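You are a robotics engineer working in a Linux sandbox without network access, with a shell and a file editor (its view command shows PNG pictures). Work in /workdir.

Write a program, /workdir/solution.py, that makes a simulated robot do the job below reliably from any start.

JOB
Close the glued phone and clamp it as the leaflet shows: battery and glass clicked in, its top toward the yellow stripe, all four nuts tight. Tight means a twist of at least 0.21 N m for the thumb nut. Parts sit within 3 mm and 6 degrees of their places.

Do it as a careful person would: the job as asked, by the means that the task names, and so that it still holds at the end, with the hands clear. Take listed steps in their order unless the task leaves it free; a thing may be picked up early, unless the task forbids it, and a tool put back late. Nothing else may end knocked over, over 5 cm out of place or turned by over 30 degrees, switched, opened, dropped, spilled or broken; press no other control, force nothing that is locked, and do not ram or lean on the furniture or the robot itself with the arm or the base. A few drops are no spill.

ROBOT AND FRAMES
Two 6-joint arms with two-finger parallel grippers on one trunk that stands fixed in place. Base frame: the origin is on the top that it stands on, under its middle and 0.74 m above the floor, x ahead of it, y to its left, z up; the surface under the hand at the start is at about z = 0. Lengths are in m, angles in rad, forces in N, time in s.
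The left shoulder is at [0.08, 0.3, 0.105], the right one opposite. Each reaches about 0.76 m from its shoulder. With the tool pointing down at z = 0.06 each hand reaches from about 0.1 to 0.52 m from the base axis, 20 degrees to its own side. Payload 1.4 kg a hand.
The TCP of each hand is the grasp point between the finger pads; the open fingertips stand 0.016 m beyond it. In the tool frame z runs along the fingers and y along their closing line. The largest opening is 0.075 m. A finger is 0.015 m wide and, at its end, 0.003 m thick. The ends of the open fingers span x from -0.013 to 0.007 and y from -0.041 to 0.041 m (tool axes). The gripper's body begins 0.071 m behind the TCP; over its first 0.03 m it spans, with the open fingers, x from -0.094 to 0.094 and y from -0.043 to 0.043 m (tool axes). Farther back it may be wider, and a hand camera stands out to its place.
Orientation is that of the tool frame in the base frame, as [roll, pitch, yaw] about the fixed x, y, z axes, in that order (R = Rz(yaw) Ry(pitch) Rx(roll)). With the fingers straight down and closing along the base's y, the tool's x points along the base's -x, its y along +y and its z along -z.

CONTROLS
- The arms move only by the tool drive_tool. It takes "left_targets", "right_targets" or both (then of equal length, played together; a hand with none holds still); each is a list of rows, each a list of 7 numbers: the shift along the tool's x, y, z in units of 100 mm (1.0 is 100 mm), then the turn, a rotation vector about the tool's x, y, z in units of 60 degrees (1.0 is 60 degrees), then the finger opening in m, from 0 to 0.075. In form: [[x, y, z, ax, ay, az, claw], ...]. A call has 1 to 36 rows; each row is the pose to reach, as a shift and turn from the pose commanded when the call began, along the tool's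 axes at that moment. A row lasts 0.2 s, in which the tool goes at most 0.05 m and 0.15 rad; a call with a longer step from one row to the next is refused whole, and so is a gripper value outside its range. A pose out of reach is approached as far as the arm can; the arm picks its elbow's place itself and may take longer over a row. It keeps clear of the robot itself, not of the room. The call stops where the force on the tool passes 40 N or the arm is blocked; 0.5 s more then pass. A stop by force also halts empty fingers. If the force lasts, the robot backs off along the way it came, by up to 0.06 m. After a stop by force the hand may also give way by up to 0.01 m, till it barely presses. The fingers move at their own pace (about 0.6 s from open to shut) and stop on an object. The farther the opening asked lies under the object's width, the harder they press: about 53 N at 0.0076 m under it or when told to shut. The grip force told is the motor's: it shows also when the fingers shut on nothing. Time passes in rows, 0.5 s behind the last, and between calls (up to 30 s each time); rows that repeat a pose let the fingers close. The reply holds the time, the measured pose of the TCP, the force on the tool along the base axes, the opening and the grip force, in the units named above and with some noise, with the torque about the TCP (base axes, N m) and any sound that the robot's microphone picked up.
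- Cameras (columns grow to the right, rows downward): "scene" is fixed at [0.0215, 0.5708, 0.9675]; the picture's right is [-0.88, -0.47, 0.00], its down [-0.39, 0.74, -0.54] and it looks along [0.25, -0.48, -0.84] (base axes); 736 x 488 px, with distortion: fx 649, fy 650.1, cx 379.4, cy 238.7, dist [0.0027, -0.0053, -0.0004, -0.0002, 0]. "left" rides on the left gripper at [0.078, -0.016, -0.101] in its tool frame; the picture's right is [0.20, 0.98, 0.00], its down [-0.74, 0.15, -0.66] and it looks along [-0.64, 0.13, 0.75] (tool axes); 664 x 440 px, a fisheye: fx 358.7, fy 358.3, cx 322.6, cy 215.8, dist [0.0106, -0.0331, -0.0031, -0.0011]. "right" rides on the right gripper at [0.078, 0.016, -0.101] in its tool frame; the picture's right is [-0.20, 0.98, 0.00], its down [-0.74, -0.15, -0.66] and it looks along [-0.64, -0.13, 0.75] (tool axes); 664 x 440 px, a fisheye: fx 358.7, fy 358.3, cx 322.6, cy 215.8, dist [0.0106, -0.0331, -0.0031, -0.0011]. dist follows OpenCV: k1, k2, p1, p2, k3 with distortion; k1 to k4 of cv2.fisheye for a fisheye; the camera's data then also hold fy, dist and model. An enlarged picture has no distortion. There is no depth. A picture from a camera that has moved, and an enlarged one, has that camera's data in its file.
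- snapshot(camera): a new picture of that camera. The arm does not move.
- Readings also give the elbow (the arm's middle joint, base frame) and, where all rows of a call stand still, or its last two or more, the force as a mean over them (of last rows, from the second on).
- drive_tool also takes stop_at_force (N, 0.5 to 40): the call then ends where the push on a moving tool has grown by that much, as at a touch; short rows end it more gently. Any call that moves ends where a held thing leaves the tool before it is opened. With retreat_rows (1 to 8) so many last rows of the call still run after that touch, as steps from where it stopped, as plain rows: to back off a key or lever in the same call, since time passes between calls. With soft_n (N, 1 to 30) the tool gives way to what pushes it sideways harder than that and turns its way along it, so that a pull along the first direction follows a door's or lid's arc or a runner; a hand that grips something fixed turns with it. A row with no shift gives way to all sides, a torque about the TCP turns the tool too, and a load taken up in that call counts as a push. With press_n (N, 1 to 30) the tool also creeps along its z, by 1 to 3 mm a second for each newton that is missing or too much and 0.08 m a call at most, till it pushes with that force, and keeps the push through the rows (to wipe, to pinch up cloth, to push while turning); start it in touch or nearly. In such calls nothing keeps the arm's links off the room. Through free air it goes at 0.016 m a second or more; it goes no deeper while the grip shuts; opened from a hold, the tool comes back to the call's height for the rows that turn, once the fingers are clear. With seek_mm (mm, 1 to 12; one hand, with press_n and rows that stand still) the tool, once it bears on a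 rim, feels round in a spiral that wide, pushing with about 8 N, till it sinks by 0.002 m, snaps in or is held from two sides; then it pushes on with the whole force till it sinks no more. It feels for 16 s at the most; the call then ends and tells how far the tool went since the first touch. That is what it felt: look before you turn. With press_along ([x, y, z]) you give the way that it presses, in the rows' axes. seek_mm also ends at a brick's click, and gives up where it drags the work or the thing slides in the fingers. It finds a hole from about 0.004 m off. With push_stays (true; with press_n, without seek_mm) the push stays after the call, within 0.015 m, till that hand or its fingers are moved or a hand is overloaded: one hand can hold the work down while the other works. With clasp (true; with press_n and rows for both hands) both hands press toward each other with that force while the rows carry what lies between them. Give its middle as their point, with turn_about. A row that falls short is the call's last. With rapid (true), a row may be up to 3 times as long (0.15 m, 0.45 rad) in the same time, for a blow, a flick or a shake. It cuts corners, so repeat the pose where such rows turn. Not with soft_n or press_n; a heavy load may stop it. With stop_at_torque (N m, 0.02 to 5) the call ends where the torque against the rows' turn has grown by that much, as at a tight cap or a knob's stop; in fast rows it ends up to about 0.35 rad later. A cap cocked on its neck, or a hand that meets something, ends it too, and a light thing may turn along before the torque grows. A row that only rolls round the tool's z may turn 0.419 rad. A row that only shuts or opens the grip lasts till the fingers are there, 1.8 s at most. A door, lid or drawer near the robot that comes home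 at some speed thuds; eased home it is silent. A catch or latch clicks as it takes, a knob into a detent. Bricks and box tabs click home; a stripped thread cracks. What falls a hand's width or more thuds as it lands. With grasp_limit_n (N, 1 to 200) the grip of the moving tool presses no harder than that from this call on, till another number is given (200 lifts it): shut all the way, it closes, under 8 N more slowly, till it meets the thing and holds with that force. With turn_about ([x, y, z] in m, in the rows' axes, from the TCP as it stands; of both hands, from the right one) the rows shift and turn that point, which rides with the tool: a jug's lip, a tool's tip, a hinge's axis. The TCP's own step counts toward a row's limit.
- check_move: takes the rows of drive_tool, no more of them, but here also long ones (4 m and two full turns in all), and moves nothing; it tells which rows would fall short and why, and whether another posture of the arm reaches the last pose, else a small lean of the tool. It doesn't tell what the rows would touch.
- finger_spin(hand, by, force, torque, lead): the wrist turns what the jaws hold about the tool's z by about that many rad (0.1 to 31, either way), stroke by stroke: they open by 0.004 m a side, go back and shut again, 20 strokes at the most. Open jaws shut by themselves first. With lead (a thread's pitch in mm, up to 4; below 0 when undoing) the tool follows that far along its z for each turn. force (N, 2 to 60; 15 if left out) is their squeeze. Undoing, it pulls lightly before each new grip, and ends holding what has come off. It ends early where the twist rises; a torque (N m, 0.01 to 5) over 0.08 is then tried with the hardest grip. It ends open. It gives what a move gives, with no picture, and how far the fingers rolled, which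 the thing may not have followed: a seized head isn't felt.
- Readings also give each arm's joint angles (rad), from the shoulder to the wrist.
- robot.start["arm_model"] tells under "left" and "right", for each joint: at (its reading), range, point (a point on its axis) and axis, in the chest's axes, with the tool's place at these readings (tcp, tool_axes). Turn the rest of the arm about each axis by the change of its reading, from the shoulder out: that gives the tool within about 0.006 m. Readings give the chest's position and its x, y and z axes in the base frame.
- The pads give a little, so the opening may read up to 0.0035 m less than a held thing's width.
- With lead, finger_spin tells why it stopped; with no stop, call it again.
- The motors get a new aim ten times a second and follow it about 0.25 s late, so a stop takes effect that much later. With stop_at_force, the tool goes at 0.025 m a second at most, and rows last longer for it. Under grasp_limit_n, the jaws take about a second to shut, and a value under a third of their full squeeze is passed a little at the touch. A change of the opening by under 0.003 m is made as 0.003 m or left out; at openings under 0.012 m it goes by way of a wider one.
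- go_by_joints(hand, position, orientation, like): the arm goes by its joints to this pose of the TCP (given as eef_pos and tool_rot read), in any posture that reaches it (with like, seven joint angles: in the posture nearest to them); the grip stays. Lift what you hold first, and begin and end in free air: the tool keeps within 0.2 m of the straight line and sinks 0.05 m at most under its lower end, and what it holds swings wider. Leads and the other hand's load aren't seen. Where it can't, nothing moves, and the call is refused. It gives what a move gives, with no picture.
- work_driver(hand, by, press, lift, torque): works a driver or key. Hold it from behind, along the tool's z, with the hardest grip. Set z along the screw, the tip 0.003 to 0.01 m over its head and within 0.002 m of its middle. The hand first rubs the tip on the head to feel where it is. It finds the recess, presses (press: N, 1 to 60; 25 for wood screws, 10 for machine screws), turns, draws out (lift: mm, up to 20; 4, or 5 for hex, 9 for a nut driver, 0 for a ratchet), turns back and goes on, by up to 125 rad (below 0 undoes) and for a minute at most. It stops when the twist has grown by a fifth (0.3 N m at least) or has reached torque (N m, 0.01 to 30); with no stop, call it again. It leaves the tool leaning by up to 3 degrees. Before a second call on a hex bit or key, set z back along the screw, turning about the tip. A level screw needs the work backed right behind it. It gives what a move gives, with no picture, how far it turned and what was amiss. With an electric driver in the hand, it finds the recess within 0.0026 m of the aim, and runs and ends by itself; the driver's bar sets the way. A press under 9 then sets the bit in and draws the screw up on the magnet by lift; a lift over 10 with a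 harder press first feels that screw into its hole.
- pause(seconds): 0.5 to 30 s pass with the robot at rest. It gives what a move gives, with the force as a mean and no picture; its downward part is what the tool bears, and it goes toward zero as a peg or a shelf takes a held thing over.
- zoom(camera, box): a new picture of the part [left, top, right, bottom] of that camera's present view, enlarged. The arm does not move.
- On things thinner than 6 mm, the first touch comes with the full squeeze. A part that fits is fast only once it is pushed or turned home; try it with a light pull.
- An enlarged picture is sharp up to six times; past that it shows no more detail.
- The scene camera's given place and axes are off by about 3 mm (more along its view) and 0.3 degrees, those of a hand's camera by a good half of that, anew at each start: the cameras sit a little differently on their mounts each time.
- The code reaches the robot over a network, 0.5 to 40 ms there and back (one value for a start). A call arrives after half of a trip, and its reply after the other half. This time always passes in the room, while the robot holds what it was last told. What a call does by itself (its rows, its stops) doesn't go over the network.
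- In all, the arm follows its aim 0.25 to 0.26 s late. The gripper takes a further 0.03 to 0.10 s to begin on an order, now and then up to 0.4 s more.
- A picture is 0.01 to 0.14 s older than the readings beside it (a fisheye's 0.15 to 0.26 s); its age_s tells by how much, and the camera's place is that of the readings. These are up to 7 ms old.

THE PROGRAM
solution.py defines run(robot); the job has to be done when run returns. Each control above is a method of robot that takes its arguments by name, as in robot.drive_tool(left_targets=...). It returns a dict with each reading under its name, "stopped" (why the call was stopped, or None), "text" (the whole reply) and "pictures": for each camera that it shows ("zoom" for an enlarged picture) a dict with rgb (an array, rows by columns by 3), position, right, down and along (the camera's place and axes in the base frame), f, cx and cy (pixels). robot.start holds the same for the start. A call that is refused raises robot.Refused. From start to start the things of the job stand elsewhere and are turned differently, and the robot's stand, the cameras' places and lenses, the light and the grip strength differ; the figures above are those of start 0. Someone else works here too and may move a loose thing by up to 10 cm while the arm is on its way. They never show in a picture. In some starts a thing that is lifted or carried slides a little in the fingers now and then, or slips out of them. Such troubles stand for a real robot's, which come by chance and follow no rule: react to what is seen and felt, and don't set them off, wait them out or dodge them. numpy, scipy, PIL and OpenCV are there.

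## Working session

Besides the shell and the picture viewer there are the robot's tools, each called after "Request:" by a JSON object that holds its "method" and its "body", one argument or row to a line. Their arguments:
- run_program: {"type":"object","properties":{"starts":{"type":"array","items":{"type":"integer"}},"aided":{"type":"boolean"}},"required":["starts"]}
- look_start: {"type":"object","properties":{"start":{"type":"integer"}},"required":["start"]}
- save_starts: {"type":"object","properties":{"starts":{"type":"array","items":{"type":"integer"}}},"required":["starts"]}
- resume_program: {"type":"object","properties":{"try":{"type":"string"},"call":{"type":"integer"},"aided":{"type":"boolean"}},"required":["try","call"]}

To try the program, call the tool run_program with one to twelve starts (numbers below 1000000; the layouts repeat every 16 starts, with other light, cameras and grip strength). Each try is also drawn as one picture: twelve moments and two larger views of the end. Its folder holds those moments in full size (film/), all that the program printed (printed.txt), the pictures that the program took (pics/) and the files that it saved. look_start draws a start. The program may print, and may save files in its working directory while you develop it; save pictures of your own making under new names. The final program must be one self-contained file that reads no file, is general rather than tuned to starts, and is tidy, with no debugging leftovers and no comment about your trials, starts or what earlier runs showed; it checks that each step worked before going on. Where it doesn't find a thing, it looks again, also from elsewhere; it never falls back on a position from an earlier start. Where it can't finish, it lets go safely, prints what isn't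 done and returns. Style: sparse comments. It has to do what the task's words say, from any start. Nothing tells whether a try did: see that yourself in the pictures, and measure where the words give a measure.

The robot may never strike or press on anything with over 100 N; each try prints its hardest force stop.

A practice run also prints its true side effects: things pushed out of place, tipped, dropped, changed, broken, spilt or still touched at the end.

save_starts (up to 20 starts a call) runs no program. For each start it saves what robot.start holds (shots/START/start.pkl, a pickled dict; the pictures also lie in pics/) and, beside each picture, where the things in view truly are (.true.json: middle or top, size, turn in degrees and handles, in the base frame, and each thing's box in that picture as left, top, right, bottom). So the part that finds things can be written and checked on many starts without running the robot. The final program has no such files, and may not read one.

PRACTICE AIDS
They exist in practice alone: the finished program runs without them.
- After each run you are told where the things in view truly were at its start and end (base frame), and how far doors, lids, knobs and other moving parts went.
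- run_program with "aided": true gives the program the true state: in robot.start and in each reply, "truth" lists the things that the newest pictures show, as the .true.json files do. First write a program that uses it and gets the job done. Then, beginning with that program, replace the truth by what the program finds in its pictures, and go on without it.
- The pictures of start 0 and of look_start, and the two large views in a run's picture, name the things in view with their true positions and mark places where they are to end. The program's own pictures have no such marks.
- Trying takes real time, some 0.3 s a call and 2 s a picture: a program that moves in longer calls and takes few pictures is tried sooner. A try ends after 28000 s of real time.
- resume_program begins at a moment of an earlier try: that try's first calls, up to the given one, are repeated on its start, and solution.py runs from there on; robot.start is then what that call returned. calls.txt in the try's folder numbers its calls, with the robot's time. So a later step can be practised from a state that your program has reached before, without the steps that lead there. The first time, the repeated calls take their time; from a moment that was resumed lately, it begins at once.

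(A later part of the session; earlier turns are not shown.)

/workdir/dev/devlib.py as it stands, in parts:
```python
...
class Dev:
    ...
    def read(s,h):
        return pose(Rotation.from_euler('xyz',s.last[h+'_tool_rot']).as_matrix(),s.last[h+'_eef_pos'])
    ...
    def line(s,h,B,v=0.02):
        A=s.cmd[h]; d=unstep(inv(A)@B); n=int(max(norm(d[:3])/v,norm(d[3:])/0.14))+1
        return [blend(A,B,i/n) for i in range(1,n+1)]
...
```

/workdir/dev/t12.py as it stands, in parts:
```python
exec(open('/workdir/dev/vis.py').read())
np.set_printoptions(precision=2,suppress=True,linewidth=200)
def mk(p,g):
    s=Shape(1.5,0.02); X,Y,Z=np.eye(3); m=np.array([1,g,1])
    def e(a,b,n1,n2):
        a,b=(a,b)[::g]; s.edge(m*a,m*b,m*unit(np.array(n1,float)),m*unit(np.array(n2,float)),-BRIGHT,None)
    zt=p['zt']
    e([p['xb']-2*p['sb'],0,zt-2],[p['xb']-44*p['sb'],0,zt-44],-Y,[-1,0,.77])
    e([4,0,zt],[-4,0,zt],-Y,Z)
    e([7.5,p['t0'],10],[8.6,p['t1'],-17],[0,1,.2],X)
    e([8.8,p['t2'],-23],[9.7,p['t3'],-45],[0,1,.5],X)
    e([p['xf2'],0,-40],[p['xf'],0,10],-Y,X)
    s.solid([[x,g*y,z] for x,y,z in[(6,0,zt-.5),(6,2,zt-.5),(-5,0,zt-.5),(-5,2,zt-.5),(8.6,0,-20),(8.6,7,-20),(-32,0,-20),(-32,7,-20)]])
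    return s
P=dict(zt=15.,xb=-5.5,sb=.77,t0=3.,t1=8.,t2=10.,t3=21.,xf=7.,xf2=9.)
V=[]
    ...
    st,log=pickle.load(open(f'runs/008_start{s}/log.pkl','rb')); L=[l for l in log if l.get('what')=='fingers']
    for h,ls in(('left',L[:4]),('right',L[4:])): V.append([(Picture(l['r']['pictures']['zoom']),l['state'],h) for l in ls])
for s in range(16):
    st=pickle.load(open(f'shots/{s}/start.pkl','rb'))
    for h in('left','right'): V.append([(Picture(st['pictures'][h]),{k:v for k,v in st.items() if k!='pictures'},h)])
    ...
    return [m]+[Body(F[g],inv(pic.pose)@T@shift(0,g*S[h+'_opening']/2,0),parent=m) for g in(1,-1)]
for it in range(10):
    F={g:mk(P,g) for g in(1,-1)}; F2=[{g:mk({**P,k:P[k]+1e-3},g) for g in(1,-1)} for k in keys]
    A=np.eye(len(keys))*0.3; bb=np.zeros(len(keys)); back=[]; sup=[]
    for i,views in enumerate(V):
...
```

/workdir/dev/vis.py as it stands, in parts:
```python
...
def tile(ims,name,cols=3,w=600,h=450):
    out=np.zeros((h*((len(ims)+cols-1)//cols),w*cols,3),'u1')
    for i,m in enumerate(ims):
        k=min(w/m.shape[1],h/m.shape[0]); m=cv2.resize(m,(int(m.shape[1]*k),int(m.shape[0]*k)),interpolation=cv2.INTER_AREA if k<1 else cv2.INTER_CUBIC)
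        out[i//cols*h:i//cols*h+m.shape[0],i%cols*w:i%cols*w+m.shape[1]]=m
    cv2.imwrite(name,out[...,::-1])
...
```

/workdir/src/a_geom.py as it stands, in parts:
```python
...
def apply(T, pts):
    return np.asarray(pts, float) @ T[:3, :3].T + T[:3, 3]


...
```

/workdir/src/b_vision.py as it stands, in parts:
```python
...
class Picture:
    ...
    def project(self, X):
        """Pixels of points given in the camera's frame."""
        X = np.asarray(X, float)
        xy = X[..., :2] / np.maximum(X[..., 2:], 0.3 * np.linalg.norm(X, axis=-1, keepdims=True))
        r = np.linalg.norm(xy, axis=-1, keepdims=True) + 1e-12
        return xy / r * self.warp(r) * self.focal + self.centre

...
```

View /workdir/pics/a.png

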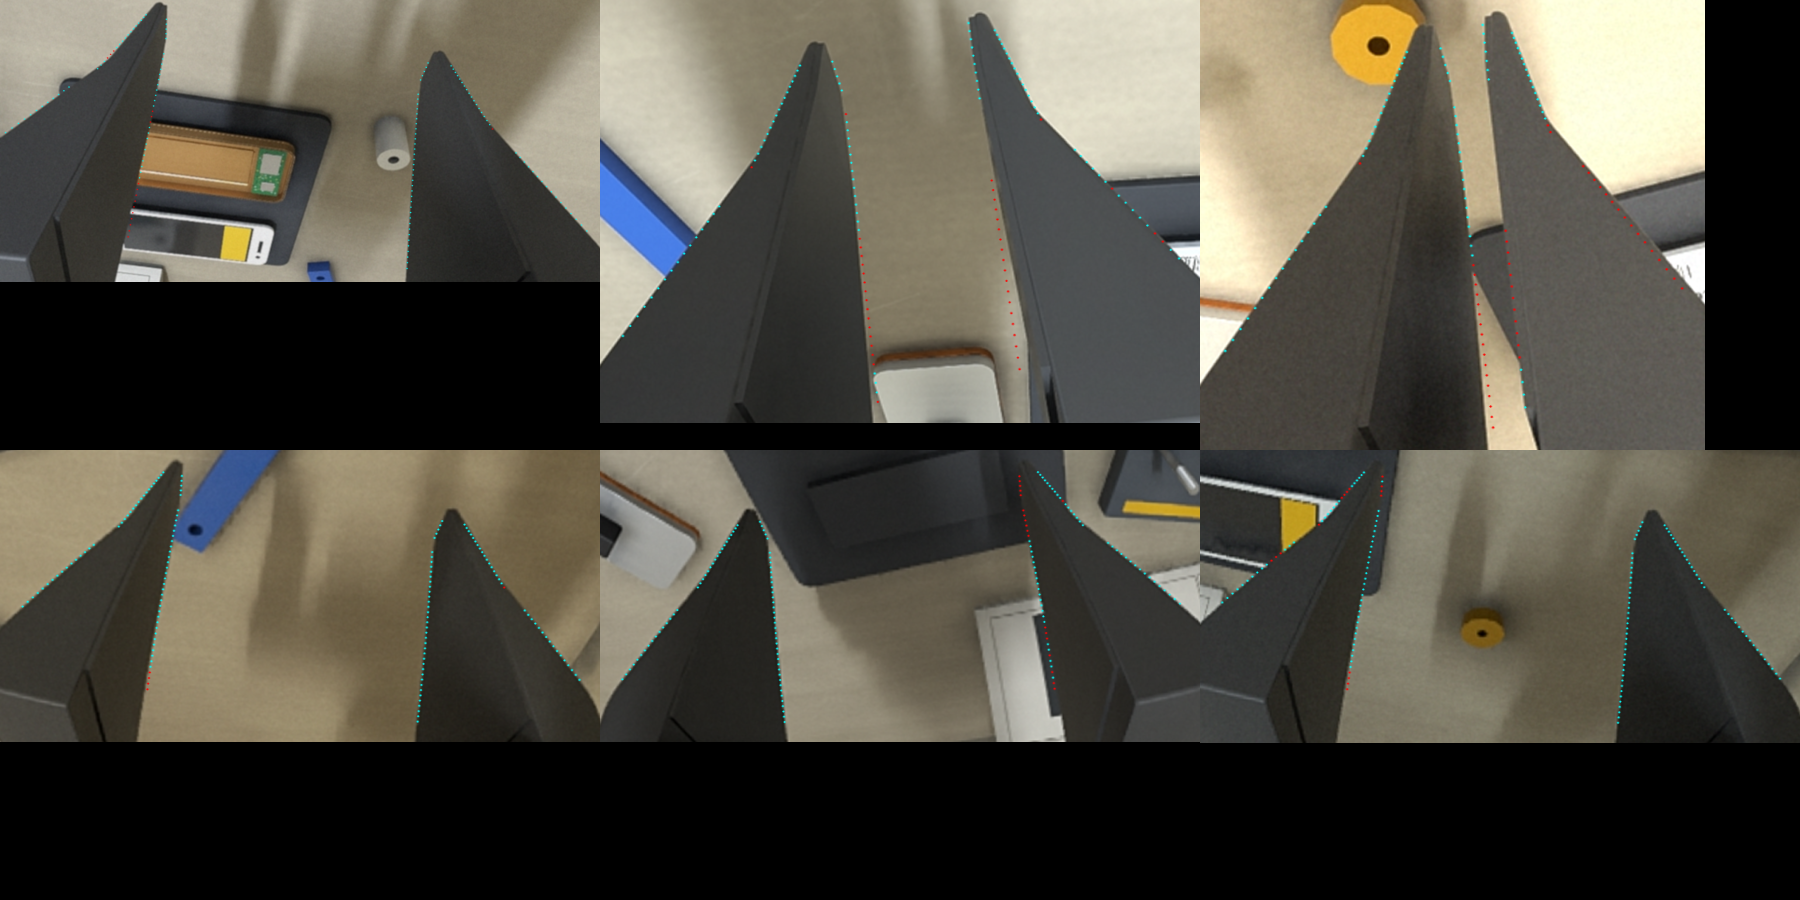

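```bash
cd /workdir && python3 - <<'EOF'
s=open('dev/t12.py').read()
a=s.index("    zt=p['zt']"); b=s.index("V=[]")
s=s[:a]+'''    zt=p['zt']
    e([p['xb']-2*p['sb'],p['y0'],zt-2],[p['xb']-44*p['sb'],p['y1'],zt-44],-Y,[-1,0,.77])
    e([4,p['y0'],zt],[-4,p['y0'],zt],-Y,Z)
    e([p['x0'],p['t0'],10],[p['x1'],p['t1'],-16],[0,1,.2],X)
    e([p['x2'],p['t2'],-23],[p['x3'],p['t3'],-45],[0,1,.5],X)
    e([8,p['y3'],-40],[6,p['y2'],10],-Y,X)
    return s
P=dict(zt=15.,xb=-5.5,sb=.77,t0=3.,t1=8.,t2=10.,t3=21.,y0=0,y1=1.5,y2=0.2,y3=2,x0=7.5,x1=8.6,x2=8.8,x3=9.7)
'''+s[b:]
s=s.replace('range(10)','range(14)').replace('A=np.eye(len(keys))*0.3','A=np.eye(len(keys))*0.1')
open('dev/t12.py','w').write(s)
EOF
python3 dev/t12.py
```

```text
{'zt': 15.0, 'xb': -5.39, 'sb': 0.88, 't0': 3.7, 't1': 8.48, 't2': 12.04, 't3': 21.39, 'y0': -0.2, 'y1': 1.72, 'y2': -0.52, 'y3': 2.39, 'x0': 6.84, 'x1': 7.19, 'x2': 7.28, 'x3': 7.13}
[0.89 0.94 0.88 0.94 0.86 0.96 0.85 0.84 1.   0.97 0.92 0.92 0.82 0.93 0.99 0.99 0.97 0.89 0.77 0.89 0.95 0.93 0.81 0.95 0.98 0.87 0.85 0.85 0.98 0.98 1.   0.95 0.83 0.89 0.87 0.93 0.89 0.93]
[[-2.36  0.98  3.94 -0.09  0.36 -0.32]
 [-0.98  1.17  0.56 -0.04 -0.07  0.04]
 [-0.04  0.56 -0.05  0.03 -0.02 -0.02]
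 [-2.48 -0.39 -3.38 -0.05  0.06 -0.08]
 [ 1.06  0.52  4.23 -0.06  0.55 -0.3 ]
 [-0.58  1.99 -2.55 -0.07 -0.16  0.28]]
[-0.5   0.52  0.38 -0.01 -0.03 -0.06] [1.2  0.89 2.07 0.06 0.13 0.11]
```

View /workdir/pics/a.png

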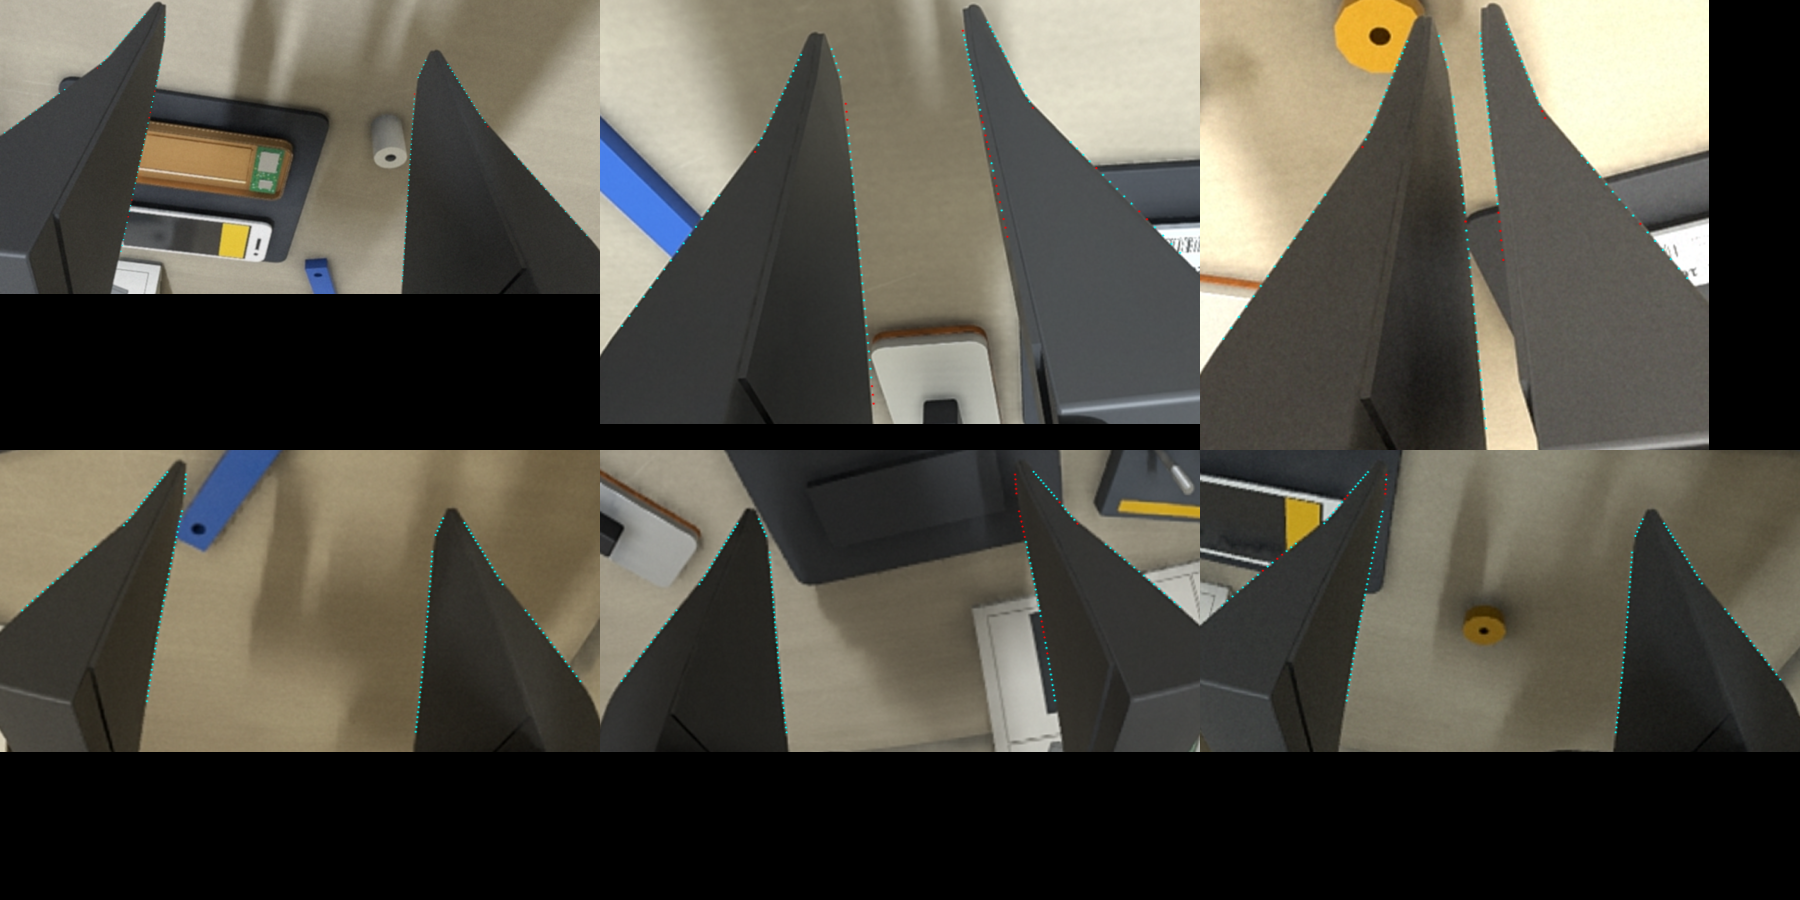

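```bash
cd /workdir && cat > dev/t13.py <<'EOF'
exec(open('/workdir/dev/vis.py').read())
ims=[]
for s in range(16):
    st=pickle.load(open(f'shots/{s}/start.pkl','rb')); pic=Picture(st['pictures']['scene'])
    k=2.5; y,x=np.meshgrid(np.arange(900,-900,-k),np.arange(950,-100,-k)); P=np.stack([x,y,0*x],-1)*MM
    X=apply(inv(pic.pose),P); im=cv2.remap(pic.rgb,pic.project(X).astype('f4'),None,cv2.INTER_LINEAR)
    for v in range(0,1000,200): cv2.line(im,(0,int((950-v)/k)),(12,int((950-v)/k)),(255,0,0),1); cv2.putText(im,str(v),(14,int((950-v)/k)),0,.5,(255,0,0))
    for v in range(-800,900,200): cv2.line(im,(int((900-v)/k),0),(int((900-v)/k),12),(255,0,0),1); cv2.putText(im,str(v),(int((900-v)/k),24),0,.5,(255,0,0))
    cv2.putText(im,str(s),(660,400),0,1,(0,255,0),2); ims.append(im)
tile(ims,'pics/a.png',4,500,292)
EOF
python3 dev/t13.py; ls -la pics/l*.png
```

```text
-rw-r--r-- 1 agent agent 3386825 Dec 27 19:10 pics/l1.png
-rw-r--r-- 1 agent agent 3076617 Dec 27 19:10 pics/l2.png
```

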